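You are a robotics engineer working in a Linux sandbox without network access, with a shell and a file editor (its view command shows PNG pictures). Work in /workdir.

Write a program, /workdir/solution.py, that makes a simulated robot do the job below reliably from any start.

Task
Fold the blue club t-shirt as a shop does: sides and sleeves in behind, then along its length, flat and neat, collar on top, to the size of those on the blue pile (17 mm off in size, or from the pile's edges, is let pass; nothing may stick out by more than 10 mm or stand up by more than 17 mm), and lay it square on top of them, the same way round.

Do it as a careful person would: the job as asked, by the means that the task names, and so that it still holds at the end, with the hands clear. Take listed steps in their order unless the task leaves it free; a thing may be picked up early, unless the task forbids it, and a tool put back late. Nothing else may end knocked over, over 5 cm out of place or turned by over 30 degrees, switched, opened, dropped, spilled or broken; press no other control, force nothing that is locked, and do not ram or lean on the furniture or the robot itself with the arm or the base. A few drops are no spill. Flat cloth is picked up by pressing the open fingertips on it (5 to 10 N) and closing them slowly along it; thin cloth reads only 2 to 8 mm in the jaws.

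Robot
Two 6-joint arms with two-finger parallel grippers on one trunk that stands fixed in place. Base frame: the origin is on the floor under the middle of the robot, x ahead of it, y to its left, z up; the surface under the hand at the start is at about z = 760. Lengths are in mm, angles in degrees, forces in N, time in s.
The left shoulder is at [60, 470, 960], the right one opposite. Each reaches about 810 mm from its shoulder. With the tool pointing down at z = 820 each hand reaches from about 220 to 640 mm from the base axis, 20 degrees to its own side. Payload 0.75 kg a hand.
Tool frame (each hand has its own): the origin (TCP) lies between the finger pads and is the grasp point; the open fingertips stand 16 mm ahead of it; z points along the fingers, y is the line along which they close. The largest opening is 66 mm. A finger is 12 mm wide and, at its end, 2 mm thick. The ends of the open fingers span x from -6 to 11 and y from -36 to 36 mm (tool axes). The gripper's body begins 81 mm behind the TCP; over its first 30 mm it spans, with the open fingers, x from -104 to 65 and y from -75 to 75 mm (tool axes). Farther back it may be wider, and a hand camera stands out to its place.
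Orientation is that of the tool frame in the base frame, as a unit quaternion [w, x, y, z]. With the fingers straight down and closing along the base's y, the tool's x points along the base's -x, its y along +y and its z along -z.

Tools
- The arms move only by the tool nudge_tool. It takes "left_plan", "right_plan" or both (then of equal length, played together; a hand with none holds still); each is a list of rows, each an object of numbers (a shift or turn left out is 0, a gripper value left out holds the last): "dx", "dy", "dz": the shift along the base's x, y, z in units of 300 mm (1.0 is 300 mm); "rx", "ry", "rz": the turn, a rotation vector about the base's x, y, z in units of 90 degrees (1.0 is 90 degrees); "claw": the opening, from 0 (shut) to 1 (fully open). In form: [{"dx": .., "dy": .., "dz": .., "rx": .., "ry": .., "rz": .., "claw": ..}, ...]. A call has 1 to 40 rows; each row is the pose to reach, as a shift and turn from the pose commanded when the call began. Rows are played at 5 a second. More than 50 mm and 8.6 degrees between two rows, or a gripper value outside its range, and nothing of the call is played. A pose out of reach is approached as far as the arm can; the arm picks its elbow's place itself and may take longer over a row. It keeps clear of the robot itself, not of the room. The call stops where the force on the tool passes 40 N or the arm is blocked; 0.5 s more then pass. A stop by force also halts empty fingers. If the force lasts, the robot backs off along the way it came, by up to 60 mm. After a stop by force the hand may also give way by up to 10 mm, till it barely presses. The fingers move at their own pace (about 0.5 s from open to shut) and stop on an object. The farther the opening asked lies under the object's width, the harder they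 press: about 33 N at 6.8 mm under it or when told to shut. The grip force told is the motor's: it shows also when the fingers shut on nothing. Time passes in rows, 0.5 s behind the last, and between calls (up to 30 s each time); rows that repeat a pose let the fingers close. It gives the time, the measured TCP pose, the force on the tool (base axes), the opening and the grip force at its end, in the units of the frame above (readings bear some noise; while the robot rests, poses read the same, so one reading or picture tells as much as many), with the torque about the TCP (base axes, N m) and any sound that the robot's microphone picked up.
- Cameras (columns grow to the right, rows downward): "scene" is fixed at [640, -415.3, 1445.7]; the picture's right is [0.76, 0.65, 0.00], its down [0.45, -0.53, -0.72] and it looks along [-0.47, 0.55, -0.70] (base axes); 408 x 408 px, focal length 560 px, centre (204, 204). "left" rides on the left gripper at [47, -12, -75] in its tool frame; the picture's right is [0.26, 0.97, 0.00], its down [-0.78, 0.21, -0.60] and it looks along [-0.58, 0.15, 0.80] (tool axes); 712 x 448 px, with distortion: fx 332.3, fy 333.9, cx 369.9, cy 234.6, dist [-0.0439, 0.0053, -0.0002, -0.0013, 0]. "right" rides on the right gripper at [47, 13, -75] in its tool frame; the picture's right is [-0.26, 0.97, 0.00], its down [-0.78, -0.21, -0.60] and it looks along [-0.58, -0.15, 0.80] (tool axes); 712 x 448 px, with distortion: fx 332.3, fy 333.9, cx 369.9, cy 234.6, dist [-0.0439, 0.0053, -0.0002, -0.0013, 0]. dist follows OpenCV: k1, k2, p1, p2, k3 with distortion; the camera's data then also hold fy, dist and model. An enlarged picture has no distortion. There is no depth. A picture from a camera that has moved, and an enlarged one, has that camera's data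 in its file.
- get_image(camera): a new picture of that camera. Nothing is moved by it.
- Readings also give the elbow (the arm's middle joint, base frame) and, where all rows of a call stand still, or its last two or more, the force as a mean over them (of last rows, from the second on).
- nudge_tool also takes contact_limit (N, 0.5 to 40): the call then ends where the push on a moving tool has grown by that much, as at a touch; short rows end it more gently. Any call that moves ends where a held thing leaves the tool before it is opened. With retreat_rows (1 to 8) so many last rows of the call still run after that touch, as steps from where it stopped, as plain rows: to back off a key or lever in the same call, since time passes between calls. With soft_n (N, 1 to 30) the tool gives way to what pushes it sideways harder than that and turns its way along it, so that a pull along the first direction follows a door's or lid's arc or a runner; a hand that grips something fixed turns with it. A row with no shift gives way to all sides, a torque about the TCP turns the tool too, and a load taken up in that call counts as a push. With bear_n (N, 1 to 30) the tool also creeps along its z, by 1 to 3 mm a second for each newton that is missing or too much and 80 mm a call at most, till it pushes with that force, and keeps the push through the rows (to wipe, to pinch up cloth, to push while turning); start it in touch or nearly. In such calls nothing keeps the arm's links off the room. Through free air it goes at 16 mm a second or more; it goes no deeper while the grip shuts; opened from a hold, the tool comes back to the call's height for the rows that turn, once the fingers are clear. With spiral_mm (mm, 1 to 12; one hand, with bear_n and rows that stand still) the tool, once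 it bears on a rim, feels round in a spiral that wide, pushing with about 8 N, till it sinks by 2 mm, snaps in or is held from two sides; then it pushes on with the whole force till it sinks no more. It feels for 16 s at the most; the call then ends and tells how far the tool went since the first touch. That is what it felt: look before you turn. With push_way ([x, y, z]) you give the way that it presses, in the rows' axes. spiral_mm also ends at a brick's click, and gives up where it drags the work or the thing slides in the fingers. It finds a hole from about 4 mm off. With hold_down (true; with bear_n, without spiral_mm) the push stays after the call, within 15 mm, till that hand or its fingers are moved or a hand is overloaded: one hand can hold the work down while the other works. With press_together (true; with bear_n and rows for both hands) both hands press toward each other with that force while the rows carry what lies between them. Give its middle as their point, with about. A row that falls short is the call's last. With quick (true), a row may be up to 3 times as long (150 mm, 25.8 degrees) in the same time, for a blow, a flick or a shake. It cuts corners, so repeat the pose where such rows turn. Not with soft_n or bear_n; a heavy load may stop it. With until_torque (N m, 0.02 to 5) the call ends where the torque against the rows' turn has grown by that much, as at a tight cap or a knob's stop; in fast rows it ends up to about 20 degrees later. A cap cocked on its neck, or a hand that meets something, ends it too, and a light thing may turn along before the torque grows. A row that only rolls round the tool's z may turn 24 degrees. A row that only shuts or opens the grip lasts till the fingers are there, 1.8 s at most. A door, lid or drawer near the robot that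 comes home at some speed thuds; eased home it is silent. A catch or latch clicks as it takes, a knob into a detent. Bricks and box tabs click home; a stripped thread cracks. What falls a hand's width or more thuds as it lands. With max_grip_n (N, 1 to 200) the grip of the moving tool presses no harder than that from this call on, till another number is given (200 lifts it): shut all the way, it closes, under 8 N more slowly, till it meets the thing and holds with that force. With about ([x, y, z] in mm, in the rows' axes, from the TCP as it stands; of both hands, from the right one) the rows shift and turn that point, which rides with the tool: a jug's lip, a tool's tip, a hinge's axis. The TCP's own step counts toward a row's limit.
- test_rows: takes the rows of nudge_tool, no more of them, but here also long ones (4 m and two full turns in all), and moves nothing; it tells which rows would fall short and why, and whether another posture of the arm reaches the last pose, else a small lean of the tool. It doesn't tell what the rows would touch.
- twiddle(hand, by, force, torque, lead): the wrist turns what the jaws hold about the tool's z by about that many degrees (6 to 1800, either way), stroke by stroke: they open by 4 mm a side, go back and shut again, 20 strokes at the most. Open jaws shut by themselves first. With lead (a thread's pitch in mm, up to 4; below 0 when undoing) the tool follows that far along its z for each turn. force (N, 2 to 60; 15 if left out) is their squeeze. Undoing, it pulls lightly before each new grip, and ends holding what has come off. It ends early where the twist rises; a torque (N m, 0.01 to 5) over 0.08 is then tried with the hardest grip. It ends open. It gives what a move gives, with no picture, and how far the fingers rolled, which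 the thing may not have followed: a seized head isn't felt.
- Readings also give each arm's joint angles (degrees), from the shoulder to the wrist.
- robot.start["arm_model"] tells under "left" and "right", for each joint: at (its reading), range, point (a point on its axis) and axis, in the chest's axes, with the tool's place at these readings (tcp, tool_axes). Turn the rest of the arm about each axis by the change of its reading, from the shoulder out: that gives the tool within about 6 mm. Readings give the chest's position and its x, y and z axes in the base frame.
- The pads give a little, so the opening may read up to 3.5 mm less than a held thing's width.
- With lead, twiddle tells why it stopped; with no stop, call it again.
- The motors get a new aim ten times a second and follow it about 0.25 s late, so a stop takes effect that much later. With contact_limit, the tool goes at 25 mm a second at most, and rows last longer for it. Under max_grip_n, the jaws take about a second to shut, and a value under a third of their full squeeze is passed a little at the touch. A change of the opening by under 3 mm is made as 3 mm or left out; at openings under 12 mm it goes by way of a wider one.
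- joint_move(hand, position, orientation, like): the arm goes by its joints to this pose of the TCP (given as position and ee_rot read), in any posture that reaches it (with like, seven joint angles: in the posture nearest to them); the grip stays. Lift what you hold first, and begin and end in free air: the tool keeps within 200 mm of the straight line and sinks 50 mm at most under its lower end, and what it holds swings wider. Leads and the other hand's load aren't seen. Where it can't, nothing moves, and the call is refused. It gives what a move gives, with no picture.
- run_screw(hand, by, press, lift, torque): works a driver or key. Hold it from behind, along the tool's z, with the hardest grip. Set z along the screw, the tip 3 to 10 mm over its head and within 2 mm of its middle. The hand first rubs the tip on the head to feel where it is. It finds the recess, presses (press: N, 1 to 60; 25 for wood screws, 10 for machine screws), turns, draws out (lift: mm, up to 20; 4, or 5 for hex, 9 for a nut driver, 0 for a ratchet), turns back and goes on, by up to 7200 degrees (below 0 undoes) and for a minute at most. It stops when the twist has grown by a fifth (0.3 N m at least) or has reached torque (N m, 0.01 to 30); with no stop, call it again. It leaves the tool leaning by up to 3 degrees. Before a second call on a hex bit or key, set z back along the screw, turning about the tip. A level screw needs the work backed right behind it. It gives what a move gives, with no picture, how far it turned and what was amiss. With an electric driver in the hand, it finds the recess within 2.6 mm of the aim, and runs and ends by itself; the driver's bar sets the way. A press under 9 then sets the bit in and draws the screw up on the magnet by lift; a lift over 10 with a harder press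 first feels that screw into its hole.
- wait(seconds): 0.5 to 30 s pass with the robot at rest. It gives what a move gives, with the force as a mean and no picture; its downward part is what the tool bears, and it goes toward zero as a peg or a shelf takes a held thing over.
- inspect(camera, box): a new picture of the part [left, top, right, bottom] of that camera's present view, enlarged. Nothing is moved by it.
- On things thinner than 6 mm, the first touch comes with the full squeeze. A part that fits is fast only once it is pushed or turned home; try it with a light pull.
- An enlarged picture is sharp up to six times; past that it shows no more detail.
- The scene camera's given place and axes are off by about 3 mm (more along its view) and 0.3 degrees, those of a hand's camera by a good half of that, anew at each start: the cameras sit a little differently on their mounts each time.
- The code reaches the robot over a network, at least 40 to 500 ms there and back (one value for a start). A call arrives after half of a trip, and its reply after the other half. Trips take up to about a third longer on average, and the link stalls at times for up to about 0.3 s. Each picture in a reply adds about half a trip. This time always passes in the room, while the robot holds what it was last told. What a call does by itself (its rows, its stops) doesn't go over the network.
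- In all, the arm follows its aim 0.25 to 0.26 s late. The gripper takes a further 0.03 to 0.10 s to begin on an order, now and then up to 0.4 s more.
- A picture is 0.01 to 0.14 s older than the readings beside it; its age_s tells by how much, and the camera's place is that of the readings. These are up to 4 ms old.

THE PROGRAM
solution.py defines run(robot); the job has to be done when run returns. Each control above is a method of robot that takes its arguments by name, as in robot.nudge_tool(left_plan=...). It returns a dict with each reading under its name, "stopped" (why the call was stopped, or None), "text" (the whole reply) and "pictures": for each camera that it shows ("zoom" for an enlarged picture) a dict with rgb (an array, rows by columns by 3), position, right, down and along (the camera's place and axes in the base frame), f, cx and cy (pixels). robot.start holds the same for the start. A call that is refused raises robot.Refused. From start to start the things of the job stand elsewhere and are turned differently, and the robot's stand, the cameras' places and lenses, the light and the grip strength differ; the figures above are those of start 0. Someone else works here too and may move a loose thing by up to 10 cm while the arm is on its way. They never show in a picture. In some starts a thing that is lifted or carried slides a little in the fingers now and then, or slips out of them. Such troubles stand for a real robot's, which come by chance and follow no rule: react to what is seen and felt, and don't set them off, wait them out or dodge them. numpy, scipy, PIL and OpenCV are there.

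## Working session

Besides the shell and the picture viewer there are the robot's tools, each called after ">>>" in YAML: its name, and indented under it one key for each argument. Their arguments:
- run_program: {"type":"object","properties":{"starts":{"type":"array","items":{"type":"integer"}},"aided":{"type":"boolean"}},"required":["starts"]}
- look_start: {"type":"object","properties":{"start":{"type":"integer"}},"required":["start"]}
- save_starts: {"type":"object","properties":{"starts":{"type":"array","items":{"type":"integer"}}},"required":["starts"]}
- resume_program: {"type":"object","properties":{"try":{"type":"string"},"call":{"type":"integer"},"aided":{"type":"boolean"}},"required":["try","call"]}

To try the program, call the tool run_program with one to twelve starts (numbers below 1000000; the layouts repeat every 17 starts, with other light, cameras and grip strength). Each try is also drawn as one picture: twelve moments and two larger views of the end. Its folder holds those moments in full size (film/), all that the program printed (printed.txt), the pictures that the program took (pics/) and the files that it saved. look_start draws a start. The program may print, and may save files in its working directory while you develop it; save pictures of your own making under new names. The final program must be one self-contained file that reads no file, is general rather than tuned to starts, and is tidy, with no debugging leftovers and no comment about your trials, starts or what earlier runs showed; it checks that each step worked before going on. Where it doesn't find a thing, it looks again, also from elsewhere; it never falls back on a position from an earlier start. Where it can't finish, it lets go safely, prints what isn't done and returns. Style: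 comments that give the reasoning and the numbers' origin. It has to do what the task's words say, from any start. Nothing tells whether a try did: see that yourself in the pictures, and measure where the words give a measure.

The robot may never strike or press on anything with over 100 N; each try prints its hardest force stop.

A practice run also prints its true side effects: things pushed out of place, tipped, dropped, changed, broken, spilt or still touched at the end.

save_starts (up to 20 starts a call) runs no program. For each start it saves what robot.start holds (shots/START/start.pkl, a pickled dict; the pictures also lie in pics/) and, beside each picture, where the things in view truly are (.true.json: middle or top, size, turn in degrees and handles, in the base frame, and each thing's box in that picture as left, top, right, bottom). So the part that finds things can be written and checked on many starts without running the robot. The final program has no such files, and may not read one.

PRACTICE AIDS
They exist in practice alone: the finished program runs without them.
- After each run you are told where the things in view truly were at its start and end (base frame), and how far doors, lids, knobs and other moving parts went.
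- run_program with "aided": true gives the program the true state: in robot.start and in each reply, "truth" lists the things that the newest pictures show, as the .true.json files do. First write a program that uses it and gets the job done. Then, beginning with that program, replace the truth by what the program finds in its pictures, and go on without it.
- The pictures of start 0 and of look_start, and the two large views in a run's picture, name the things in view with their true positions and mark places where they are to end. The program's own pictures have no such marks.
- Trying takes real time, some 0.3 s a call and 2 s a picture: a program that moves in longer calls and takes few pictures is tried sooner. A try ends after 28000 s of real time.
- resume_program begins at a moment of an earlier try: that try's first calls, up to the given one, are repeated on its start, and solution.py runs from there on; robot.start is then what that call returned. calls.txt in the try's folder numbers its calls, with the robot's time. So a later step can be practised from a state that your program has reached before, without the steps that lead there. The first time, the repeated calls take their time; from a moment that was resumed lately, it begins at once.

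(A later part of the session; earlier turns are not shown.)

```bash
cd /workdir && cat src/d_sight.py
```

```text
# ---------------------------------------------------------------- what lies on the table

BLUE = 0.15   # the shirts' blueness is over 0.3 even in shade; that of the cover and the print is under 0.05

# Shapes are in mm: (toward the collar, to the left of that). The pile's were measured on its top shirt.
PILE_TOP = 42.0
PILE_LENGTH, PILE_WIDTH = 222.0, 180.0
SIDES = (0, 90, 180, 270)   # the ways to the collar, the left, the fold and the right


def mirrored(half):
    """A whole outline from its left half."""
    half = np.array(half, float)
    return np.vstack([half, half[::-1] * (1, -1)])


PILE_OUTLINE = mirrored([(-110, 70), (-102, 83), (-75, 87), (80, 90), (90, 84), (99, 61), (108, 50), (98, 20)])
PILE_PRINT = mirrored([(-80, 12), (-55, 12), (2, 36)])


def cells_in(polygon):
    mask = np.zeros(GRID_SHAPE, np.uint8)
    cv2.fillPoly(mask, [np.int32(np.round(to_cells(polygon) * 8))], 1, shift=3)
    return mask > 0


def sample(image, xy):
    """Values of a top view at table points."""
    cells = to_cells(xy)
    return ndimage.map_coordinates(image.astype(np.float32), [cells[..., 1], cells[..., 0]], order=1, mode="nearest")


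def depth_in(mask):
    """Distance from the mask's rim in mm, positive inside."""
    inside, outside = (np.minimum(cv2.distanceTransform(m.astype(np.uint8), cv2.DIST_L2, 5), 999) for m in (mask, ~mask))
    return np.where(mask, inside - 0.5, 0.5 - outside) * CELL


def largest_part(mask):
    count, labels, stats, _ = cv2.connectedComponentsWithStats(mask.astype(np.uint8))
    return labels == 1 + np.argmax(stats[1:, cv2.CC_STAT_AREA]) if count > 1 else mask


def along_rim(polygon, spacing=6.0):
    """Evenly spaced points on a polygon."""
    pieces = zip(polygon, np.roll(polygon, -1, 0))
    return np.vstack([np.linspace(a, b, max(1, int(norm(b - a) / spacing)), endpoint=False) for a, b in pieces])


class Frame:
    """A place on the table with a heading in degrees."""

    def __init__(self, origin, angle):
        self.origin, self.angle = np.array(origin, float), float(angle)
        self.axes = np.array([heading(angle), across(heading(angle))])

    def __call__(self, points):
        return self.origin + np.asarray(points, float) @ self.axes

    def local(self, xy):
        return (np.asarray(xy, float)[..., :2] - self.origin) @ self.axes.T


def search_shape(evidence, polygons, rim):
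    """The frame in which a shape (an outline, then its holes) covers most of the evidence (-1 to 1) and
    least of it lies just outside the points of its `rim`; with the share that agrees."""
    coarse = 4
    small = cv2.resize(evidence.astype(np.float32), None, fx=1 / coarse, fy=1 / coarse, interpolation=cv2.INTER_AREA)
    size, middle = CELL * coarse, (polygons[0].min(0) + polygons[0].max(0)) / 2
    half = int(np.linalg.norm(polygons[0] - middle, axis=1).max() / size) + 6
    best = (-np.inf, None)
    for angle in range(0, 360, 4):
        turned = Frame((half, half), angle)
        body, band = np.zeros((2, 2 * half + 1, 2 * half + 1), np.uint8)
        cv2.fillPoly(body, [np.int32(np.round(turned((p - middle) / size)[:, ::-1] * 8)) for p in polygons], 1, shift=3)
        band[tuple(np.int32(np.round(turned((rim - middle) / size))).T)] = 1
        weights = np.float32(np.where(grow(band, 3), 2.0 * body - 1, 0.3 * body))
        scores = cv2.filter2D(small, -1, weights / np.abs(weights).sum(), borderType=cv2.BORDER_CONSTANT)
        _, score, _, cell = cv2.minMaxLoc(scores)
        if score > best[0]:
            place = Frame(from_cells((np.array(cell) + 0.5) * coarse - 0.5), angle)
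            best = (score, Frame(place(-middle), angle))
    return best


def snap(frame, points, mask, seen, scale=3.0):
    """Move a frame till its points lie on the mask's rim; points far from the rim count little."""
    depth, known = depth_in(mask), shrink(seen, 3)

    def moved(x):
        return Frame(frame.origin + x[:2] * 10, frame.angle + x[2] * 3)

    points = points[sample(known, frame(points)) > 0.5]
    if len(points) < 10:
        return frame
    return moved(least_squares(lambda x: sample(depth, moved(x)(points)), np.zeros(3), loss="cauchy",
                               f_scale=scale, diff_step=None, x_scale=1.0, jac="3-point").x)


def follow(frame, outline, views, height, shifts, turns=(0,)):
    """The frame moved by one of these shifts and turns to where the views show the outline, and the misfit in mm."""
    blue, seen = blue_in(views, height)
    depth, known = depth_in(ndimage.binary_fill_holes(shrink(grow(blue, 3), 3))), shrink(seen, 3)
    found = []
    for turn in turns:
        points = Frame((0, 0), frame.angle + turn)(outline) + frame(shifts)[:, None]
        off = np.where(sample(known, points) > 0.5, np.minimum(np.abs(sample(depth, points)), 8), 4).mean(1)
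        off += 0.005 * np.linalg.norm(shifts, axis=1)
        found.append((off.min(), Frame(frame(shifts[np.argmin(off)]), frame.angle + turn)))
    return min(found, key=lambda fit: fit[0])[::-1]


def table_edge(views):
    """The x at which the red cover begins; the table's edge runs along y."""
    colours, seen = top_view(views)
    colours = colours.astype(np.float32) + 5
    red = (colours[..., 0] > 2 * colours[..., 1]) & (colours[..., 0] > 1.6 * colours[..., 2])
    middle = np.abs(GRID_XY[0, :, 1] - 150) < 350
    share = red[:, middle].sum(1) / np.maximum(seen[:, middle].sum(1), 50)
    covered = np.flatnonzero(ndimage.minimum_filter1d(share, 15, origin=-7) > 0.04)
    if not len(covered):
        raise Trouble("the table's edge is not in view")
    return float(GRID_XY[covered[0], 0, 0])


def blue_in(views, height):
    """Where the views show blue at this height, and where they show anything."""
    colours, seen = top_view(views, height)
    return (blueness(cv2.GaussianBlur(colours, (0, 0), 0.8)) > BLUE) & seen, seen


def find_pile(views):
    """The frame of the pile's top shirt, by its outline and its print; None if it is not in view."""
    blue, seen = blue_in(views, PILE_TOP - 5)
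    score, frame = search_shape(2.0 * blue - seen, [PILE_OUTLINE, PILE_PRINT], np.vstack([along_rim(PILE_OUTLINE), along_rim(PILE_PRINT)]))
    print('DBG pile score', round(score, 2))  #D
    if score < 0.6:   # the pile scores 0.62 to 0.85, other blue shapes less
        return None
    solid = ndimage.binary_fill_holes(shrink(grow(blue, 5), 5))
    return snap(frame, along_rim(PILE_OUTLINE), solid, seen)


def find_loaded_pile(views, last):
    """The frame of the pile with the shirt on it, near its last one; None if it is not there."""
    outline = along_rim(mirrored([(-112, 80), (-104, 92), (85, 94), (106, 60)]), 8)
    frame, misfit = follow(last, outline, views, PILE_TOP + 8, np.mgrid[-114:115:3, -114:115:3].reshape(2, -1).T, range(-21, 22, 3))
    print('DBG loaded misfit', round(misfit, 1))  #D
    return frame if misfit < 5.2 else None


class Sight:
    """The loose shirt from above: its outline, and its print."""

    def __init__(self, views, pile, height=6.0):
        self.views, self.height = views, height
        votes = np.zeros(GRID_SHAPE, np.float32)
        self.seen = np.zeros(GRID_SHAPE, bool)
        for view in views:
            colours, seen, coarse = view.from_above(height)
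            if pile is not None:
                seen &= ~self.behind(pile, view, height)
            tint = blueness(cv2.GaussianBlur(colours, (0, 0), 0.8))
            # A raised fold hides the cover from one side only, so red that is seen outweighs blue.
            # Grey may be cover, but also print, deep shade or an arm.
            light = colours.max(2)
            blue = tint > BLUE * np.clip(light / 70, 0.35, 1)   # in deep shade all colours fade
            vote = np.where(blue, 1.0, np.where(tint < -0.25, -4.0, -0.9 * (light > 60)))
            votes += seen * vote / np.maximum(coarse, 0.7) ** 3
            self.seen |= seen
        self.blue = grow(shrink(votes > 0, 1), 1)
        # The print is white: gaps of its size within the blue are cloth too.
        self.cloth = ndimage.binary_fill_holes(largest_part(shrink(grow(self.blue, 4), 4)))
        self.area = self.cloth.sum() * CELL ** 2
        self.points = GRID_XY[self.cloth].astype(float)
        self.depth = depth_in(self.cloth)

    @staticmethod
    def behind(pile, view, height):
        """The cells that the pile hides from a camera; its lower shirt may stand out by 15 mm."""
        corners = pile(mirrored([(-PILE_LENGTH / 2 - 12, PILE_WIDTH / 2 + 15), (PILE_LENGTH / 2 + 15, PILE_WIDTH / 2 + 15)]))
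        above = view.place[2] - TABLE_Z
        shadow = view.place[:2] + (corners - view.place[:2]) * (above - height) / (above - PILE_TOP)
        return cells_in(cv2.convexHull(np.float32(np.vstack([corners, shadow])))[:, 0])

    def inner(self, depth):
        if self.depth.max() < 15:
            raise Trouble("the shirt is not in view")
        return self.points[sample(self.depth, self.points) > depth]

    def tip(self, way, inset=15.0):
        """The spot just inside the cloth's farthest end in this direction, and the way that end points."""
        inner = self.inner(4)
        end = inner[np.argmax(inner @ way)]
        near = self.points[np.linalg.norm(self.points - end, axis=1) < 40]
        out = unit(end - near.mean(0))
        return end - out * (inset - 5), out

    def corner(self, near, out, radius):
        """The cloth's corner that points toward `out`, within `radius` of `near`; None if there is none."""
        inner = self.inner(3)
        inner = inner[np.linalg.norm(inner - near, axis=1) < radius + 8]
        corner = inner[np.argmax(inner @ out)] + out * 4 if len(inner) else None
        return corner if len(inner) and norm(corner - near) < radius else None

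    def ends(self):
        """The two tips that lie farthest apart, the left one first."""
        hull = cv2.convexHull(np.float32(self.inner(0)))[:, 0].astype(float)
        gaps = hull[:, None] - hull
        way = unit(gaps[np.unravel_index(np.argmax(np.linalg.norm(gaps, axis=2)), gaps.shape[:2])])
        way = way * np.sign(way[1] or 1)
        return self.tip(way), self.tip(-way)

    def reach(self, point, way, most=70.0):
        """How far the cloth goes on from a point in this direction; negative if it ends before the point."""
        steps = np.arange(-most, most, 0.5)
        inside = sample(self.depth, point + np.outer(steps, way)) > 0
        return float(steps[np.flatnonzero(inside)[-1]]) if inside.any() else -most

    def agrees(self, view, pile, spot):
        """Whether a closer picture still shows the cloth round this spot where it was."""
        close = Sight([view], pile)
        zone = close.seen & self.seen & (np.linalg.norm(GRID_XY - spot[:2].astype(np.float32), axis=2) < 90)
        wrong = zone & ((close.blue & (self.depth < -14)) | (~close.blue & shrink(self.blue, 8)))
        return wrong.sum() < 0.12 * zone.sum() + 30


# The shirt as it lies flat, from the middle of its hem; measured on pictures of it.
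SHIRT = mirrored([(0, 157), (242, 159), (236, 200), (315, 248), (372, 165), (408, 72), (424, 53), (412, 35)])
SHIRT_PRINT = mirrored([(200, 55), (228, 55), (322, 45)])
SHIRT_LENGTH, SHIRT_SIDE = 424.0, 157.0
SLEEVE_TIP = SHIRT[3]


def cut(polygon, point, away):
    """What is left of a polygon when all beyond `point`, in the direction `away`, is taken off."""
    beyond = (polygon - point) @ np.asarray(away, float)
    kept = []
    for a, b, over_a, over_b in zip(polygon, np.roll(polygon, -1, 0), beyond, np.roll(beyond, -1)):
        if over_a <= 0:
            kept.append(a)
        if over_a * over_b < 0:
            kept.append(a + (b - a) * over_a / (over_a - over_b))
    return np.array(kept)


def between(left, right):
    """The shirt between two lines along it."""
    return cut(cut(SHIRT, (0, left), (0, 1)), (0, right), (0, -1))


class Lie:
    """Where a flat part of the shirt lies. Only its true edges are fitted, unless it is `whole`."""

    def __init__(self, sight, part, whole=False):
        rim = along_rim(part)
        rim = rim[[whole or cv2.pointPolygonTest(np.float32(SHIRT), tuple(point), True) < 1.5 for point in rim]]
        _, frame = search_shape(2.0 * sight.cloth - sight.seen, [part], rim)
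        self.frame = frame = snap(frame, rim, sight.cloth, sight.seen)
        self.misfit = float(np.minimum(np.abs(sample(sight.depth, frame(rim))), 15).mean())
        # Only the front bears a print.
        self.front = (cells_in(frame(SHIRT_PRINT)) & sight.cloth & ~sight.blue).sum() * CELL ** 2 > 200


def flat_side(sight):
    """The lie of a sleeve with its shoulder and the collar, and its side (1 or -1); None if none lies flat."""
    part = np.vstack([SHIRT[1:11], [(380, -60), (330, 10), (260, 110)]])
    lie, side = min(((Lie(sight, part * (1, side)), side) for side in (1, -1)), key=lambda known: known[0].misfit)
    print('DBG side', round(lie.misfit, 1), side, lie.front, round(lie.frame.angle))  #D
    return (lie, side) if lie.misfit < 3.8 else None   # mm; true fits are off by 1 to 3.5, false ones by 4 and more


class Stacked:
    """The shirt on the pile, in the pile's frame: what is left of the room above the pile when each view has
    cut away all that isn't blue in it. The first view is from straight above."""

    STEP = 2.0
    HEIGHTS = np.arange(PILE_TOP + 10, PILE_TOP + 71, STEP)

    def __init__(self, views, pile):
        grid = np.dstack(np.mgrid[-180:181:self.STEP, -160:161:self.STEP])
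        points = np.float32([np.dstack([pile(grid), np.full(grid.shape[:2], TABLE_Z + height)]) for height in self.HEIGHTS])
        solid = np.ones(points.shape[:3], bool)
        for view in views:
            colours = cv2.GaussianBlur(view.rgb, (0, 0), 0.7)
            body = largest_part(grow(shrink(blueness(colours) > BLUE * np.clip(colours.max(2) / 70, 0.35, 1), 1), 1))
            free = np.uint8(view.clear & ~ndimage.binary_fill_holes(shrink(grow(body, 5), 5)))
            if view is not views[0] and body.any():   # from the side, the print may lie on the skyline
                cv2.fillConvexPoly(free, cv2.convexHull(cv2.findNonZero(np.uint8(body))), 0)
            pixels = np.ascontiguousarray(view.project(points).reshape(-1, grid.shape[1], 2), np.float32)
            solid &= cv2.remap(free, pixels, None, cv2.INTER_NEAREST).reshape(solid.shape) == 0
        foot = largest_part(grow(shrink(solid[0], 2), 2))
        core = grow(shrink(foot, 9), 9)   # without what is narrower than 36 mm
        if core.sum() * self.STEP ** 2 < 0.6 * PILE_LENGTH * PILE_WIDTH:
            raise Trouble("the shirt does not cover the pile")
        self.points = grid[foot]
        # How far it reaches toward the collar, the left, the fold and the right; and how much of that is a mere tag.
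        self.reach = np.array([(self.points @ heading(way)).max() for way in SIDES])
        self.tags = self.reach - [(grid[core] @ heading(way)).max() for way in SIDES]
        self.height = float(np.sort(solid.cumprod(0).sum(0)[foot])[-20] - 1) * self.STEP + 10
        colours, _ = top_view(views[:1], PILE_TOP + 30)
        red, green, blue = (sample(colours[..., i], pile(self.points)) + 8 for i in range(3))
        inner = shrink(foot, 8)[foot]
        cork = inner & (red > 1.6 * blue) & (green > 0.6 * red)
        self.cork = np.median(self.points[cork], 0) if cork.sum() * self.STEP ** 2 > 150 else None
        feathers = self.points[inner & (red > 0.7 * blue) & ~cork]
        if self.cork is not None:
            feathers = feathers[(np.linalg.norm(feathers - self.cork, axis=1) < 100) & (feathers[:, 0] > self.cork[0])]
        # The way that the printed shuttlecock points is the way to the collar.
        self.askew = bearing(feathers.mean(0) - self.cork) if self.cork is not None and len(feathers) * self.STEP ** 2 > 1200 else None

    def farthest(self, way):
        """Where along this side the shirt reaches out most."""
        out = self.points @ heading(way)
        return float((self.points[out > out.max() - 5] @ across(heading(way))).mean())
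```

```bash
cd /workdir && sed -n 1,180p src/c_arm.py
```

```text
# ---------------------------------------------------------------- arms

TIP = np.array([2.5, 0.0, 16.0])   # middle of the fingertips in the tool frame
JAWS = 66.0
# From the fingertips, in tool axes: the gripper's cross-shaped body; with it the open fingers and the wrist.
BODY = np.array([(x, side * y, z) for x, y in ((-106, 40), (-25, 75), (25, 75), (63, 40))
                 for side in (1, -1) for z in (-97.0, -135.0)])
HAND = np.vstack([BODY, [(x, y, 0) for x in (-9, 9) for y in (-36, 36)],
                  [(*heading(angle) * 52, -250) for angle in range(0, 360, 45)]])
WAYS = np.array([unit(np.r_[heading(angle), slope]) for angle in range(0, 360, 10) for slope in (-1, -0.4, 0, 0.4, 1)])
APART = 14.0      # the least gap between the hands; each may be some millimetres from where it is thought to be
MOST_TURN = 138.0   # of a hand from the way that its arm points; the wrist ends at 175, and leaning uses up some
# Friction holds the three big joints still while their aim is within this much of them.
PLAY = np.radians([0.27, 0.62, 0.55])
UPPER_ARM_KINK = 11.3   # the line shoulder-elbow leans this much more than the shoulder joint reads


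def tool_axes(facing, lean=0.0):
    """Fingers level on the table; the tool leans by `lean` degrees, its tips toward `facing`.

    The hand camera looks toward `facing` too, and the fingers close across it.
    """
    angles = np.stack(np.broadcast_arrays(facing, np.negative(lean)), -1)
    return Rotation.from_euler("ZY", angles, degrees=True).as_matrix() * (-1, 1, -1)


def tipped(axes, way, degrees):
    """Tool axes leaned so much, with the tips toward `way`."""
    turns = np.multiply.outer(np.radians(degrees), np.r_[-across(heading(way)), 0])
    return Rotation.from_rotvec(turns).as_matrix() @ axes


def gaps(left_tip, left_axes, right_tip, right_axes):
    """The gap between the hands for each pair from two stacks of tool axes, by the plane that parts them best."""
    left, right = (WAYS @ (tip[:, None] + axes @ HAND.T) for tip, axes in ((left_tip, left_axes), (right_tip, right_axes)))
    return (right.min(2) - left.max(2)[:, None]).max(2)


class Pose:
    """Where the fingertips truly are to be, with the tool's axes and the opening in mm."""

    def __init__(self, tip, axes, opening=None):
        self.tip, self.axes, self.opening = np.array(tip, float), axes, opening

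    def shifted(self, by, opening=None):
        return Pose(self.tip + by, self.axes, opening)

    def facing(self):
        """The way that the hand faces, in degrees, with its lean taken out."""
        return bearing(-self.axes[:2, 0] - across(self.axes[:2, 1]))

    def steps_to(self, other, step, turn):
        angle = np.degrees(norm(rotvec(other.axes @ self.axes.T)))
        return int(np.ceil(max(1, norm(other.tip - self.tip) / step, angle / turn)))

    def toward(self, other, share):
        turn = rot(rotvec(other.axes @ self.axes.T) * share)
        opening = other.opening
        if opening is not None and self.opening is not None:
            opening = self.opening + (opening - self.opening) * share
        return Pose(self.tip + (other.tip - self.tip) * share, turn @ self.axes, opening)


class Arm:
    """One arm's geometry, and the gap between its readings and the truth."""

    def __init__(self, name, start):
        self.name = name
        model = start["arm_model"][name]
        points = np.array(model["point"]) + start["chest position"]
        self.shoulder = points[1]
        self.upper, self.fore = norm(points[3] - points[1]), norm(points[5] - points[3])
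        self.hand = norm(np.array(model["tcp"]) + start["chest position"] - points[5])
        self.most_shoulder, self.most_bend = model["range"][1][1], model["range"][5][1]
        self.sightings = []
        self.moves = 0
        self.unsure = False                    # of the aim, after a move that has fallen short
        self.pile = None                       # the frame of the one thing that stands in the way
        self.read(start)
        self.aim = Pose(self.tcp, self.axes)   # the robot's aim, as a reading
        self.strain = np.zeros(3)              # where in its play each big joint rests
        self.offset = np.zeros(6)              # the usual gap from reading to aim, play apart
        self.rest = np.zeros(6)                # that gap after the last move

    def read(self, reply):
        w, x, y, z = reply[self.name + "_ee_rot"]
        self.tcp = np.array(reply[self.name + "_position"], float)
        self.axes = Rotation.from_quat([x, y, z, w]).as_matrix()
        self.opening = reply[self.name + "_grip_width"]
        self.joints = reply[self.name + "_joint angles"]

    def jacobian(self, tcp, axes):
        """How the tool moves and turns with each of the six joints, elbow up."""
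        wrist = tcp - axes[:, 2] * self.hand
        out = unit(wrist - self.shoulder)
        span = min(norm(wrist - self.shoulder), self.upper + self.fore - 0.1)
        pitch = unit([-out[1], out[0], 0.0])
        along = (self.upper ** 2 - self.fore ** 2 + span ** 2) / (2 * span)
        elbow = self.shoulder + out * along + np.cross(out, pitch) * np.sqrt(self.upper ** 2 - along ** 2)
        forearm = unit(wrist - elbow)
        bend = np.cross(forearm, axes[:, 2])
        bend = unit(bend * np.sign(bend @ pitch + 0.3 * norm(bend)) + 0.05 * pitch)
        points = np.array([self.shoulder, self.shoulder, elbow, wrist, wrist, wrist])
        directions = np.array([UP, pitch, pitch, forearm, bend, axes[:, 2]])
        return np.vstack([np.cross(directions, tcp - points).T, directions.T])

    def aims_for(self, readings, offset):
        """Aims that bring the tool to these readings: each joint is led on by its play."""
        aims, last = [], self.tcp - self.axes[:, 2] * self.hand
        for pose in readings:
            jacobian = self.jacobian(pose.tip, pose.axes)[:, :3]
            wrist = pose.tip - pose.axes[:, 2] * self.hand
            levers = jacobian[:3] + np.cross(jacobian[3:].T, wrist - pose.tip).T
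            turns = np.linalg.solve(levers.T @ levers + 10.0 ** 2 * np.eye(3), levers.T @ (wrist - last))
            moving = np.abs(turns) * np.linalg.norm(levers, axis=0) > 0.7
            self.strain = np.where(moving, PLAY * np.sign(turns), self.strain)
            lead = jacobian @ self.strain + offset
            aims.append(Pose(pose.tip + lead[:3], rot(lead[3:]) @ pose.axes, pose.opening))
            last = wrist
        return aims

    def likely_aim(self, stopped):
        """The robot's aim after a move that has ended early; a stop puts it back at the tool."""
        lead = (self.jacobian(self.tcp, self.axes)[:, :3] @ self.strain + self.offset) * (not stopped)
        return Pose(self.tcp + lead[:3], rot(lead[3:]) @ self.axes)

    def arrived(self, aim, offset, trust):
        """Learn from where a move has ended."""
        self.moves += 1
        self.aim = aim
        jacobian = self.jacobian(self.tcp, self.axes)
        gap = np.r_[aim.tip - self.tcp, rotvec(aim.axes @ self.axes.T)]
        self.offset = self.offset + trust * (gap - jacobian[:, :3] @ self.strain - self.offset)
        self.strain = np.clip(np.linalg.lstsq(jacobian, gap - offset, rcond=None)[0][:3], -PLAY, PLAY)
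        self.rest = gap - jacobian[:, :3] @ self.strain

    def carried(self, pose, shift):
        """The pose shifted a little by the big joints alone, so that the wrist's play stays out of it."""
        jacobian = self.jacobian(self.tcp, self.axes)[:, :3]
        levers = jacobian[:3] + np.cross(jacobian[3:].T, self.axes @ TIP).T
        turns = np.linalg.solve(levers.T @ levers + 30.0 ** 2 * np.eye(3), levers.T @ shift)
        return Pose(pose.tip + levers @ turns, rot(jacobian[3:] @ turns) @ pose.axes)

    def note(self, view):
        """Learn from a located picture how far the tool is from its reading."""
        turn = view.axes @ view.told_axes.T
        shift = view.place + turn @ (self.tcp - view.told_place) - self.tcp
        scale = np.array([2.0] * 3 + [0.012] * 3)   # how well a picture tells it (mm, radians)
        rows = self.jacobian(self.tcp, self.axes) / scale[:, None]
        self.sightings.append((self.tcp, self.moves, rows.T @ rows, rows.T @ (np.r_[shift, rotvec(turn)] / scale)))

    def error(self, tcp, axes):
        """Shift and turn from reading to truth, as joint offsets fitted to near and recent sightings."""
        if not self.sightings:
            return np.zeros(6)
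        places, moves, normals, sides = map(np.array, zip(*self.sightings[-40:]))
        weights = (0.5 + np.linalg.norm(places - tcp, axis=1) / 100 + 0.3 * np.minimum(self.moves - moves, 3)) ** -2
        offsets = np.linalg.solve(np.eye(6) / 0.04 ** 2 + np.tensordot(weights, normals, 1), weights @ sides)
        return self.jacobian(tcp, axes) @ offsets

    def truth_of(self, tcp, axes, opening=None):
        error = self.error(tcp, axes)
        axes = rot(error[3:]) @ axes
        return Pose(tcp + error[:3] + axes @ TIP, axes, opening)

    def reading_for(self, pose):
        """The reading at which the tool truly has this pose."""
        tcp = pose.tip - pose.axes @ TIP
        error = self.error(tcp, pose.axes)
        error = self.error(tcp - error[:3], rot(-error[3:]) @ pose.axes)
        return tcp - error[:3], rot(-error[3:]) @ pose.axes

    def spare(self, tip, axes):
        """Degrees (or mm of clearance) left to the nearest limit, for a stack of tool axes."""
        error = self.error(tip - axes[0] @ TIP, axes[0])
        told_tcp, told_axes = tip - error[:3] - axes @ TIP, rot(-error[3:]) @ axes   # the robot's limits go by its readings
        pointing = told_axes[:, :, 2]
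        wrist = told_tcp - pointing * self.hand - self.shoulder
        span, radius = np.linalg.norm(wrist, axis=1), np.linalg.norm(wrist[:, :2], axis=1)
```

```bash
cd /workdir && cat src/e_cloth.py
```

```text
# ---------------------------------------------------------------- handling cloth

# Hand poses (x, y, height, facing, lean) whose pictures together show the whole work place,
# and those that show the pile's side of the table.
OVER_SHIRT = {"left": (325, 195, 420, -60, 0), "right": (350, -445, 435, 105, -12)}
OVER_PILE = {"left": (290, 400, 420, -15, -4), "right": (374, -300, 400, 10, -8)}
LEAST_AREA = 18000.0   # mm2; even folded, the shirt covers more than twice that


def outlook(places, ahead=0.0):
    return {hand: Pose(at((x + ahead, y), height), tool_axes(facing, lean), JAWS)
            for hand, (x, y, height, facing, lean) in places.items()}


def both(opening):
    return dict.fromkeys(HANDS, opening)


class Bench:
    """The table with the pile on it, and the plain moves of work with cloth."""

    def __init__(self, robot):
        self.rig = Rig(robot)
        self.edge = self.pile = self.sight = None
        self.loaded = False   # whether the shirt has been let go on the pile

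    def look_round(self):
        """Map the table, and find its edge, the pile and the shirt."""
        rig, pictures = self.rig, self.rig.robot.start["pictures"]
        views = [View(pictures["scene"], "scene")] + [rig.view(hand, pictures[hand]) for hand in HANDS]
        for places in (OVER_PILE, OVER_SHIRT):
            rig.go(outlook(places))
            views += [rig.look(hand) for hand in HANDS]
        rig.map = TableMap(views)
        for hand, view in zip(HANDS, views[-2:]):
            rig.arms[hand].note(view)
        self.edge = table_edge(views)
        self.set_pile(find_pile(views[-4:]))
        if self.pile is None:
            self.see_pile()
        self.survey()

    def set_pile(self, frame):
        self.pile = frame
        for arm in self.rig.arms.values():
            arm.pile = frame

    def look(self, hands):
        """Pictures from these hands; what they show of the cover for the first time extends the map."""
        views = [self.rig.look(hand) for hand in hands]
        for view in views:
            if view.located:
                self.rig.map.add(view, only_new=True)
        return views

    def see_pile(self):
        """Find the pile afresh from above: where it was last seen, or before the left arm; then to either side."""
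        last, left = self.pile, self.rig.arms["left"]
        middle = np.array([self.edge + 230, 300.0]) if last is None else last.origin
        for aside in (0, 110, -110):
            views = []
            for turn in (40, -40):
                self.rig.go({"left": left.gaze(at(middle + (0, aside), PILE_TOP), turn, -15, 420)})
                views += self.look(["left"])
            dump_views('pile%d' % _LOG['calls'], views, pile=last and (last.origin, last.angle))  #D
            frame = find_loaded_pile(views, last) if self.loaded else find_pile(views)
            print('DBG pile', frame and pose_of(frame), pile_truth())  #D
            if frame is not None and (last is None or abs(wrap(frame.angle - last.angle)) < 45):
                return self.set_pile(frame)
        raise Trouble("the pile is not in view")

    def survey(self, height=6.0):
        """Look from above at the shirt, whose widest part is so high; if little of it shows, from elsewhere too."""
        views = []
        for poses in (outlook(OVER_SHIRT, 0.9 * max(0.0, self.edge - 240)), outlook(OVER_PILE)):
            self.rig.go(poses)
            views += self.look(HANDS)
            self.sight = Sight(views, self.pile, height)
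            if self.sight.area > LEAST_AREA:
                break

    def stances(self, grips, spin=0.0, most=MOST_TURN, height=0.0):
        """Poses for pinches (for each hand a spot, and the way that the ridge is to run) after which the
        wrists can still turn by `spin`; None if they are out of reach."""
        if any(spot is None for spot, _ in grips.values()):
            return None
        turns = (-MOST_TURN - min(spin, 0), most - max(spin, 0))
        return self.rig.stances({hand: (at(spot, height), ridge, turns) for hand, (spot, ridge) in grips.items()})

    def take(self, choose, openings, least=0.3, height=1.5):
        """Pinch the cloth at the poses that `choose` picks from the sight; a miss is followed by a fresh look."""
        for miss in range(3):
            poses = choose()
            if poses is None:
                raise Trouble("the cloth is out of reach")
            if self.pinch(poses, openings, height - 2 * miss):
                if all(least < self.rig.arms[hand].opening < 22 for hand in poses):
                    return
                self.let_go(openings)
            self.survey(self.sight.height)
        raise Trouble("the fingers got no hold of the cloth")

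    def pinch(self, poses, openings, height):
        """Shut the fingers on the table at these poses, unless a look from close by shows the shirt moved."""
        rig = self.rig
        rig.go({**outlook(OVER_PILE), **{hand: pose.shifted(UP * 75, JAWS) for hand, pose in poses.items()}})
        if not all([self.sight.agrees(rig.look(hand), self.pile, pose.tip) for hand, pose in poses.items()]):
            print('DBG moved')  #D
            return False
        rig.go({hand: pose.shifted(UP * (height + 26), openings[hand]) for hand, pose in poses.items()})
        for above in (20.0, 0.0):
            rig.settle({hand: pose.tip + UP * (height + above) for hand, pose in poses.items()}, tries=1)
        rig.grip(dict.fromkeys(poses, 0.0))
        print('DBG pinch', {h: (rig.pose(h).tip - p.tip, rig.arms[h].opening, round(p.facing()), round(np.degrees(np.arccos(min(1, -p.axes[2, 2]))))) for h, p in poses.items()})  #D
        return True

    def check_hold(self, hands):
        for hand in hands:
            if self.rig.arms[hand].opening < 0.2:   # empty jaws read 0, two layers of cloth about 2
                raise Trouble("the cloth has slipped from the %s hand" % hand)

    def let_go(self, openings):
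        self.rig.grip(openings)
        self.rig.go({hand: self.rig.pose(hand).shifted(UP * 90) for hand in openings})

    def park(self):
        """Take the hands up and clear of the work."""
        try:
            self.rig.go(outlook(OVER_PILE))
        except Trouble:
            for hand, pose in outlook(OVER_PILE).items():
                self.rig.swing(hand, pose)

    def put_down(self):
        """After a mishap: let go. If the shirt hangs, one hand first lowers it onto the free part of the table."""
        rig = self.rig
        hanging = [hand for hand in HANDS if 0.2 <= rig.arms[hand].opening < 22 and rig.pose(hand).tip[2] > TABLE_Z + 100]
        carrier = hanging[-1] if hanging else None
        with suppress(Trouble):
            self.let_go({hand: 40.0 for hand in HANDS if hand != carrier})
            if carrier:
                rig.go({**outlook(OVER_PILE), carrier: rig.pose(carrier)})
                spot = (self.edge + 150, -100.0 if carrier == "left" else -220.0)
                rig.go(*({carrier: rig.arms[carrier].upright(at(spot, height))} for height in (380, 35)))
        if carrier:
            with suppress(Trouble):
                self.let_go({carrier: 40.0})

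    def lay_line(self, leftward=False):
        """Hang the shirt from the right hand and lay it in a line across the table: its farthest corner comes to lie free."""
        rig, ends = self.rig, np.array([(self.edge + 150, 15.0), (self.edge + 170, -505.0)])
        start, end = ends[::-1] if leftward else ends
        lifted = rig.pose("right").shifted(UP * 100)
        rig.go({"right": lifted}, {"right": Pose(at(start, 540), tool_axes(5))}, stay=3)
        self.check_hold(["right"])
        rig.go(*({"right": Pose(tip, tool_axes(5))} for tip in (at(start, 510), at(end + unit(start - end) * 60, 30), at(end, 18))))
        self.let_go({"right": 30.0})
        self.survey()


class Hold:
    """The shirt in both hands. Moves are given in a frame that goes with the shirt, and the wrists turn with it.

    A place is (frame, d, n, height); each of the last three is one number, or one for each hand.
    """

    def __init__(self, bench, frame):
        self.bench, self.rig, self.angle = bench, bench.rig, frame.angle
        poses = [self.rig.pose(hand) for hand in HANDS]
        self.d, self.n = frame.local([pose.tip for pose in poses]).T
        self.axes = poses[0].axes, tool_axes(poses[1].facing())   # the right hand leans only as its reach demands
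        straights = [bearing(pose.tip - self.rig.arms[hand].shoulder) for hand, pose in zip(HANDS, poses)]
        self.facings = [straight + wrap(pose.facing() - straight) for straight, pose in zip(straights, poses)]

    def grips(self, frame, *place):
        """For each hand: the hand's name, its arm, where its fingertips are, and its turn."""
        for hand, facing, d, n, height in zip(HANDS, self.facings, *(np.broadcast_to(value, 2) for value in place)):
            arm, tip = self.rig.arms[hand], at(frame((d, n)), height)
            turn = facing + wrap(frame.angle - self.angle) - bearing(tip - arm.shoulder)
            yield hand, arm, tip, np.clip(turn, -MOST_TURN, MOST_TURN)

    def poses(self, *place):
        return {hand: arm.upright(tip, None, turn) for hand, arm, tip, turn in self.grips(*place)}

    def cupped(self, frame, d, n, height, share=0.0, tilt=0.0):
        """Poses in which the hands lean as they did at the pinch, and by `tilt` backward; by `share` of it
        they cup what hangs from them."""
        slack, yaw, roll = np.array([20, 15, 25]) * share
        poses = {}
        grips = self.grips(frame, d, n + (slack / 2, -slack / 2), height)
        for (hand, arm, tip, _), facing, axes, side in zip(grips, self.facings, self.axes, (1, -1)):
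            turned = wrap(frame.angle - self.angle) + side * yaw
            pose = Pose(tip, tipped(tipped(rot(UP * np.radians(turned)) @ axes, frame.angle + 90 * side, roll), frame.angle + 180, tilt))
            # The right wrist comes near its end over the pile; there it lags behind the shirt's turn.
            lag = max(0.0, bearing(tip - arm.shoulder) - MOST_TURN - 6 - (facing + turned + wrap(pose.facing() - facing - turned)))
            poses[hand] = Pose(tip, pose.axes @ rot(UP * -np.radians(lag)))
        return poses

    def move(self, *places, **options):
        self.rig.go(*(self.poses(*place) for place in places), linked=True, **options)
        self.bench.check_hold(HANDS)

    def lower(self, *places, step=18.0):
        """The same, slowly, and ending just at the last place with the fingertips level if they can be."""
        last = self.rig.stances({hand: (tip, bearing(tip - arm.shoulder) + turn, np.clip((turn - 30, turn + 30), -MOST_TURN, MOST_TURN))
                                 for hand, arm, tip, turn in self.grips(*places[-1])}) or self.poses(*places[-1])
        self.rig.go(*(self.poses(*place) for place in places[:-1]), last, linked=True, step=step)
        self.rig.settle({hand: pose.tip for hand, pose in last.items()}, 2.5, 1)
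        print('DBG lowered', {h: (self.rig.pose(h).tip - p.tip, self.rig.arms[h].opening, round(p.facing()), round(np.degrees(np.arccos(min(1, -p.axes[2, 2]))))) for h, p in last.items()})  #D
        self.bench.check_hold(HANDS)
```

```bash
cd /workdir && cat src/f_fold.py
```

```text
# ---------------------------------------------------------------- spreading and folding

HALF_WIDTH = 92.0
PACKET_LENGTH = 222.0
HEM_PINCH, SHOULDER = np.array([12.0, 149.0]), np.array([361.0, 158.0])
DOWN_SLEEVE = unit(SLEEVE_TIP - SHIRT[4])
SHOULDER_BITE = 60.0
HEM_GAP = 21.0
LAST_ROUND = 3000.0


class Folder(Bench):
    """Spreads the shirt and folds it on the table."""

    spreads = 0   # how often it has been spread from a heap

    def late(self):
        return self.rig.clock > LAST_ROUND

    def left_bound(self):
        """The y up to which the shirt and the left hand may go without touching the pile."""
        return min(self.pile(PILE_OUTLINE)[:, 1].min() - 55, 60.0)

    def line_out(self, pick, leftward=False):
        """Lay the shirt in a line, from the first tip that `pick` names and the right hand reaches."""
        def choose():
            return next(filter(None, (self.stances({"right": (spot, bearing(out))}) for spot, out in pick())), None)

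        self.take(choose, {"right": 42.0})
        self.lay_line(leftward)
        snapshot(self, 'line', state=False)  #D

    def line_ends(self):
        return self.stances({hand: (spot, bearing(out)) for hand, (spot, out) in zip(HANDS, self.sight.ends())})

    def diagonal(self):
        """A shirt that was laid by both sleeves has its hem flat and far: the poses that take the hem's
        left corner, or the side as near to it as the arm reaches, and the right sleeve. Else None."""
        lie = Lie(self.sight, cut(SHIRT, (200, 0), (1, 0)))
        print('DBG T', round(lie.misfit, 1), round(lie.frame.angle))  #D
        if lie.misfit > 4.5 or abs(wrap(lie.frame.angle - 180)) > 30:
            return None
        tip, out = self.sight.tip(heading(-110))
        spots = (lie.frame((d, -HEM_PINCH[1] + 4)) for d in np.arange(HEM_PINCH[0], 150, 8))
        return next(filter(None, (self.stances({"left": (spot, -40), "right": (tip, bearing(out))}, 40) for spot in spots)), None)

    def open_out(self, choose):
        """Take the shirt by two far tips and lay it toward the robot: a sleeve comes to lie flat on the far side."""
        self.take(choose, both(36.0))
        left, right = (self.rig.pose(hand).tip[:2] for hand in HANDS)
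        lying, laid = Frame(left, bearing(right - left)), Frame((max(self.edge + 20, 270.0), self.left_bound()), -90)
        hold = Hold(self, lying)
        d = hold.d
        hold.move((lying, d, 0, 70), (laid, d, 365, 370), stay=3)
        hold.move((laid, d, 365, 345), (laid, d, 30, 32), (laid, d, 0, 20), step=30)
        self.let_go(both(30.0))
        self.survey()
        snapshot(self, 'open')  #D

    def hem_spot(self, frame, side, radius):
        """Where to pinch the hem's corner on this side; None if it isn't within `radius` of its place."""
        corner = np.array([0, SHIRT_SIDE])
        found = self.sight.corner(frame(corner * (1, side)), unit((-1, side)) @ frame.axes, radius)
        return None if found is None else found + ((HEM_PINCH - corner) * (1, side)) @ frame.axes

    def far_side(self):
        """The lie of a far side that is flat, with its hem on the left, and the poses that take it; else None."""
        lie, side = flat_side(self.sight) or (None, 0)
        if lie is None:   # the sleeve may be rumpled, and yet the body lie flat and square
            lie = Lie(self.sight, cut(SHIRT, (0, -60), (0, -1)))
            print('DBG second', round(lie.misfit, 1), lie.front, round(lie.frame.angle))  #D
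            side = int(lie.misfit < 6.2 and abs(wrap(lie.frame.angle + 90)) < 25)
        if side == 1 and abs(wrap(lie.frame.angle + 90)) < 75:
            frame = lie.frame
            poses = self.stances({"left": (self.hem_spot(frame, 1, 120), frame.angle),
                                  "right": (frame(SHOULDER + DOWN_SLEEVE * SHOULDER_BITE / 2), frame.angle + bearing(DOWN_SLEEVE) - 90)}, wrap(-90 - frame.angle))
            return poses and (lie, poses)
        return None

    def turn_over(self):
        """Hang the shirt by the hem's corner and the shoulder of its far side and lay it toward the robot.

        If it comes to lie on its face, that side is folded over at once, and True is returned.
        """
        lies = []

        def choose():
            lie, poses = self.far_side() or (None, None)
            lies.append(lie)
            return poses

        openings = {"left": 34.0, "right": SHOULDER_BITE}
        self.take(choose, openings)
        lying, fold = lies[-1].frame, lies[-1].front
        laid = Frame((max(self.edge + 140, 400.0), min(self.left_bound(), 40.0)), -90)
        if fold:   # the left hand has to reach the hem's far corner next, and the two hands need room side by side at the hem
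            laid = Frame((max(self.edge + 117, 415.0), np.interp(self.edge, (295, 340), (-28, 5))), -90)
        hold = Hold(self, lying)
        d = HEM_PINCH[0] + np.array([0, min(SHOULDER[0] - HEM_PINCH[0] + 3, np.ptp(hold.d) + 40)])
        print('DBG side hold', hold.d, hold.n, d)  #D
        middle = Frame((lying((0, SHIRT_SIDE)) + laid((0, 215))) / 2, -90 + wrap(lying.angle + 90) / 2)
        drop = np.array([0, 24])
        hold.move((lying, hold.d, hold.n - drop, 60), (middle, d, 0, 250 + drop), (laid, d, (215, 270), 405 + drop), stay=3)
        lay = (laid, d, (215, 270), 385 + drop), (laid, d, 185, 288 + drop), (laid, d, -70, 65 + drop)
        if fold:
            hold.move(*lay, (laid, d, (-122, -140), (40, 55)), step=25)
            hold.lower(*((laid, d - (0, slack), n, height) for slack, n, height in
                         ((3, (-90, -88), (42, 62)), (7, (-60, -35), (32, 50)), (10, (-42, 0), (20, 34)), (10, (-36, -4), (10, 13)))))
            dbg_hang(self, 'over', at(laid((200, 0)), 30), 240)  #D
        else:
            hold.move(*lay, (laid, d, -135 - drop, 20), step=25)
        self.let_go(openings)
        self.survey()
        snapshot(self, 'turn')  #D
        return fold

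    def near_fold(self, frame):
        """How far from the shirt's middle the near fold lies, at the hem and at the sleeve's tip, and how crooked it is."""
        ds = np.arange(20.0, 380, 10)
        widths = np.array([self.sight.reach(frame((d, -HALF_WIDTH)), -frame.axes[1], 45) + HALF_WIDTH for d in ds])
        line = np.polyfit(ds, widths, 1)
        return np.polyval(line, (HEM_PINCH[0], SLEEVE_TIP[0])), np.abs(widths - np.polyval(line, ds)).max()

    def half_folded(self):
        """The lie of the shirt on its face with a neat near fold; None if it lies otherwise."""
        lie = Lie(self.sight, cut(SHIRT, (0, -70), (0, -1)))
        widths, crooked = self.near_fold(lie.frame)
        print('DBG half', round(lie.misfit, 1), lie.front, lie.frame.origin, round(lie.frame.angle), widths, round(crooked))  #D
        neat = lie.misfit < 4.3 and np.abs(widths - (82, 88)).max() < 20 and crooked < 12
        return lie if neat and not lie.front else None

    def loose_tips(self):
        """The tip that stands off from the line last held, as hanging from that one unrolls the rest; then others."""
        sight = self.sight
        (left, _), (right, _) = sight.ends()
        way = across(unit(left - right))
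        off = (sight.points - left) @ way
        return [sight.tip(way * np.sign(off.max() + off.min()))] + self.right_tips()

    def right_tips(self):
        return [self.sight.tip(heading(way), 18) for way in (-90, -135, 180)]

    def sleeve_tips(self):
        """The tip of a sleeve that lies flat, if there is one."""
        lie, side = flat_side(self.sight) or (None, 0)
        return [(lie.frame((SLEEVE_TIP - (3, 14)) * (1, side)), np.array([0, side]) @ lie.frame.axes)] if lie else []

    def take_off(self):
        """Lay the shirt from the pile on the table again, by what hangs down onto the table or else by its middle."""
        spots = iter(self.pile([(40, -40), (-30, -40), (0, 20)]))

        def choose():
            spot = next(spots)
            return self.stances({"right": (spot, bearing(spot - self.rig.arms["right"].shoulder[:2]))}, height=PILE_TOP)

        if self.sight.area > LEAST_AREA / 2:
            self.line_out(self.right_tips)
        else:
            self.take(choose, {"right": 42.0}, height=4.0)
            self.lay_line()
        self.loaded, self.spreads = False, 0
        snapshot(self, 'off', state=False)  #D
        self.see_pile()
        self.survey()

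    def open_up(self):
        """From any heap: lay it in a line, in another from that line's free end, and then flat by both ends."""
        if self.loaded or self.sight.area < LEAST_AREA:
            self.take_off()
        if self.sleeve_tips():
            self.line_out(lambda: self.sleeve_tips() + self.right_tips())
        elif self.spreads % 2:
            self.line_out(self.loose_tips, leftward=True)
        else:
            self.line_out(self.loose_tips if self.spreads else self.right_tips)
            self.line_out(lambda: self.sight.ends())
        self.spreads += 1
        self.open_out(self.line_ends)

    def fold_near(self):
        """Work the shirt on, by what lies flat of it, till it lies face down with its near side folded in."""
        for _ in range(7):
            if self.late():
                break
            if self.far_side():
                if self.turn_over() and self.half_folded():
                    return
            elif self.diagonal():
                self.open_out(self.diagonal)
            else:
                self.open_up()
        raise Trouble("the shirt has not come to lie flat")

    def fold_far(self):
        """Roll the far side over, low, by the hem's corner and the sleeve's tip, till the strip is as wide as the pile."""
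        frames = []

        def choose():
            lie = self.half_folded()
            if lie is None:
                raise Trouble("the near fold has come undone")
            frame = lie.frame
            frames.append(frame)
            tip = self.sight.corner(frame(SLEEVE_TIP), unit((0.2, 1)) @ frame.axes, 32)
            return self.stances({"left": (self.hem_spot(frame, 1, 32), frame.angle),
                                 "right": (None if tip is None else tip + (-5, -8) @ frame.axes, frame.angle)})

        self.take(choose, both(32.0))
        frame = frames[-1]
        hold = Hold(self, frame)
        d, fold = hold.d + (-1, 4), np.array([166, 177]) - self.near_fold(frame)[0] + (14, 19)
        print('DBG far', 'hold', hold.d, hold.n, 'fold', fold)  #D
        flap = hold.n - fold
        hold.lower(*((frame, d, fold + flap * share, height) for share, height in
                     ((0.9, (20, 30)), (0.45, (36, 65)), (0, (42, 78)), (-0.55, (32, 58)), (-1, (10, 19)))))
        self.rig.grip(both(20.0))
        self.rig.go(*({hand: self.rig.pose(hand).shifted(np.r_[-frame.axes[1] * on, up]) for hand in HANDS}
                      for on, up in ((14, 4), (36, 6), (44, 90))), step=14, fine=True)
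        self.survey(8.0)
        snapshot(self, 'strip')  #D

    def sides(self, frame, ds):
        """The n of the folded shirt's two sides at each d: the right one, then the left one."""
        return np.array([[side * (self.sight.reach(frame((d, side * 85)), frame.axes[1] * side, 50) + 85) for side in (-1, 1)] for d in ds])

    def end(self, frame, d, way, ns):
        """The d of the folded shirt's end near `d` at each n; `way` is 1 toward the collar, else -1."""
        return np.array([d + way * self.sight.reach(frame((d, n)), frame.axes[0] * way, 55) for n in ns])

    def centred(self, frame, ds):
        """The frame moved onto the line midway between the sides."""
        slope, offset = np.polyfit(ds, self.sides(frame, ds).mean(1), 1)
        return Frame(frame((0, offset)), frame.angle + np.degrees(slope))

    def strip(self):
        """The frame of the shirt with both sides folded in, from the middle of its hem; its collar is on the right."""
        frame = Lie(self.sight, between(86, -86), whole=True).frame
        frame = frame if abs(wrap(frame.angle + 90)) < 90 else Frame(frame((SHIRT_LENGTH - 10, 0)), frame.angle + 180)
        ds = np.arange(20, 381, 20)
        frame = self.centred(frame, ds)
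        sides, ns = self.sides(frame, ds), np.arange(-60, 61, 10)
        print('DBG strip', frame.origin, round(frame.angle), 'widths', np.ptp(sides, axis=1)[::3], 'hem', self.end(frame, 0, -1, ns)[::3], 'collar', self.end(frame, 410, 1, np.arange(-75, 76, 15)))  #D
        if np.abs(sides).max() > 103 or np.abs(sides[ds > 200]).min() < 70:
            raise Trouble("the sides are not folded in straight")
        return frame

    def fold_hem(self):
        """Lift the hem, draw the strip toward the middle of the table by it, and lay the hem on the shoulders."""
        frames = []

        def choose():
            frame = self.strip()
            frames.append(frame)
            ns = self.sides(frame, (15, 25, 35)).mean(0) + (14, -14)
            return self.stances({hand: (frame((d + 12, n)), frame.angle + 90) for hand, d, n in zip(HANDS, self.end(frame, 0, -1, ns), ns)})

        self.take(choose, both(34.0), 1.2)
        lying, ns, ds = frames[-1], np.arange(-75.0, 76, 5), np.arange(320.0, 385, 4)
        ends = self.end(lying, 410, 1, ns)
        shoulders, top = np.vstack([np.c_[ends, ns]] + [np.c_[ds, side] for side in self.sides(lying, ds).T]), ends.mean()
        hold = Hold(self, lying)
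        # The pinch that lies farther in has less cloth below it; both must pull alike, or the strip swerves.
        n, ahead = hold.n + (-2, 2), hold.d - hold.d.mean()
        # The packet is to lie as far to the right as the left hand can bring the hem.
        reach = lying([(top - HEM_GAP - by, n[0]) for by in range(300)]) - self.rig.arms["left"].shoulder[:2]
        drawn = np.argmax((np.linalg.norm(reach, axis=1) < 718) & (reach[:, 1] > -675))
        laid = Frame(lying((-drawn, 0)), lying.angle)
        print('DBG hem', 'hold', hold.d, hold.n, 'laid', laid.origin, laid.angle, 'top', top)  #D
        hold.move((lying, hold.d, n, 45), (lying, ahead - 25, n, 120), (laid, 92 + 0.7 * ahead, n, 190 - 0.7 * ahead), step=22, stay=1)
        hold.move(*((laid, d, n, height - 0.7 * ahead) for d, height in ((125, 178), (200, 150), (280, 110))), step=22)
        views = self.look(HANDS)
        dump_views('hemmid', views, laid=(laid.origin, laid.angle), edge=self.edge, shoulders=shoulders)  #D
        laid, _ = follow(laid, shoulders, views, 5.0, np.mgrid[-45:46:1.5, -45:46:3].reshape(2, -1).T)
        land = top - HEM_GAP - ahead / 2
        hold.lower((laid, land - 25, n, 60), (laid, land, n, 22), step=22)
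        self.let_go(both(34.0))
        self.survey(8.0)
        snapshot(self, 'packet')  #D

    def packet(self, slack=0.0):
        """The frame of the folded shirt, from the middle of its fold toward the collar, and its length."""
        box = mirrored([(0, 90), (PACKET_LENGTH - 10, 90)])
        frame = Lie(self.sight, box, whole=True).frame
        frame = Frame(frame(box.mean(0)), -90 + wrap(2 * (frame.angle + 90)) / 2)
        ds, ns = np.arange(-80, 71, 10), np.arange(-60, 61, 10)
        frame = self.centred(frame, ds)
        fold, collar, sides = self.end(frame, -110, -1, ns), self.end(frame, 110, 1, ns), self.sides(frame, ds)
        print('DBG packet', frame.origin, round(frame.angle), 'width', np.ptp(sides, axis=1)[::3], 'fold', fold[::3], 'collar', collar)  #D
        length = collar.max() - fold.mean()
        if abs(length - 226) > 17 + slack or np.abs(sides).max() > 105 + slack:
            raise Trouble("the folded shirt is not of the pile's size")
        return Frame(frame((fold.mean(), 0)), frame.angle), length
```

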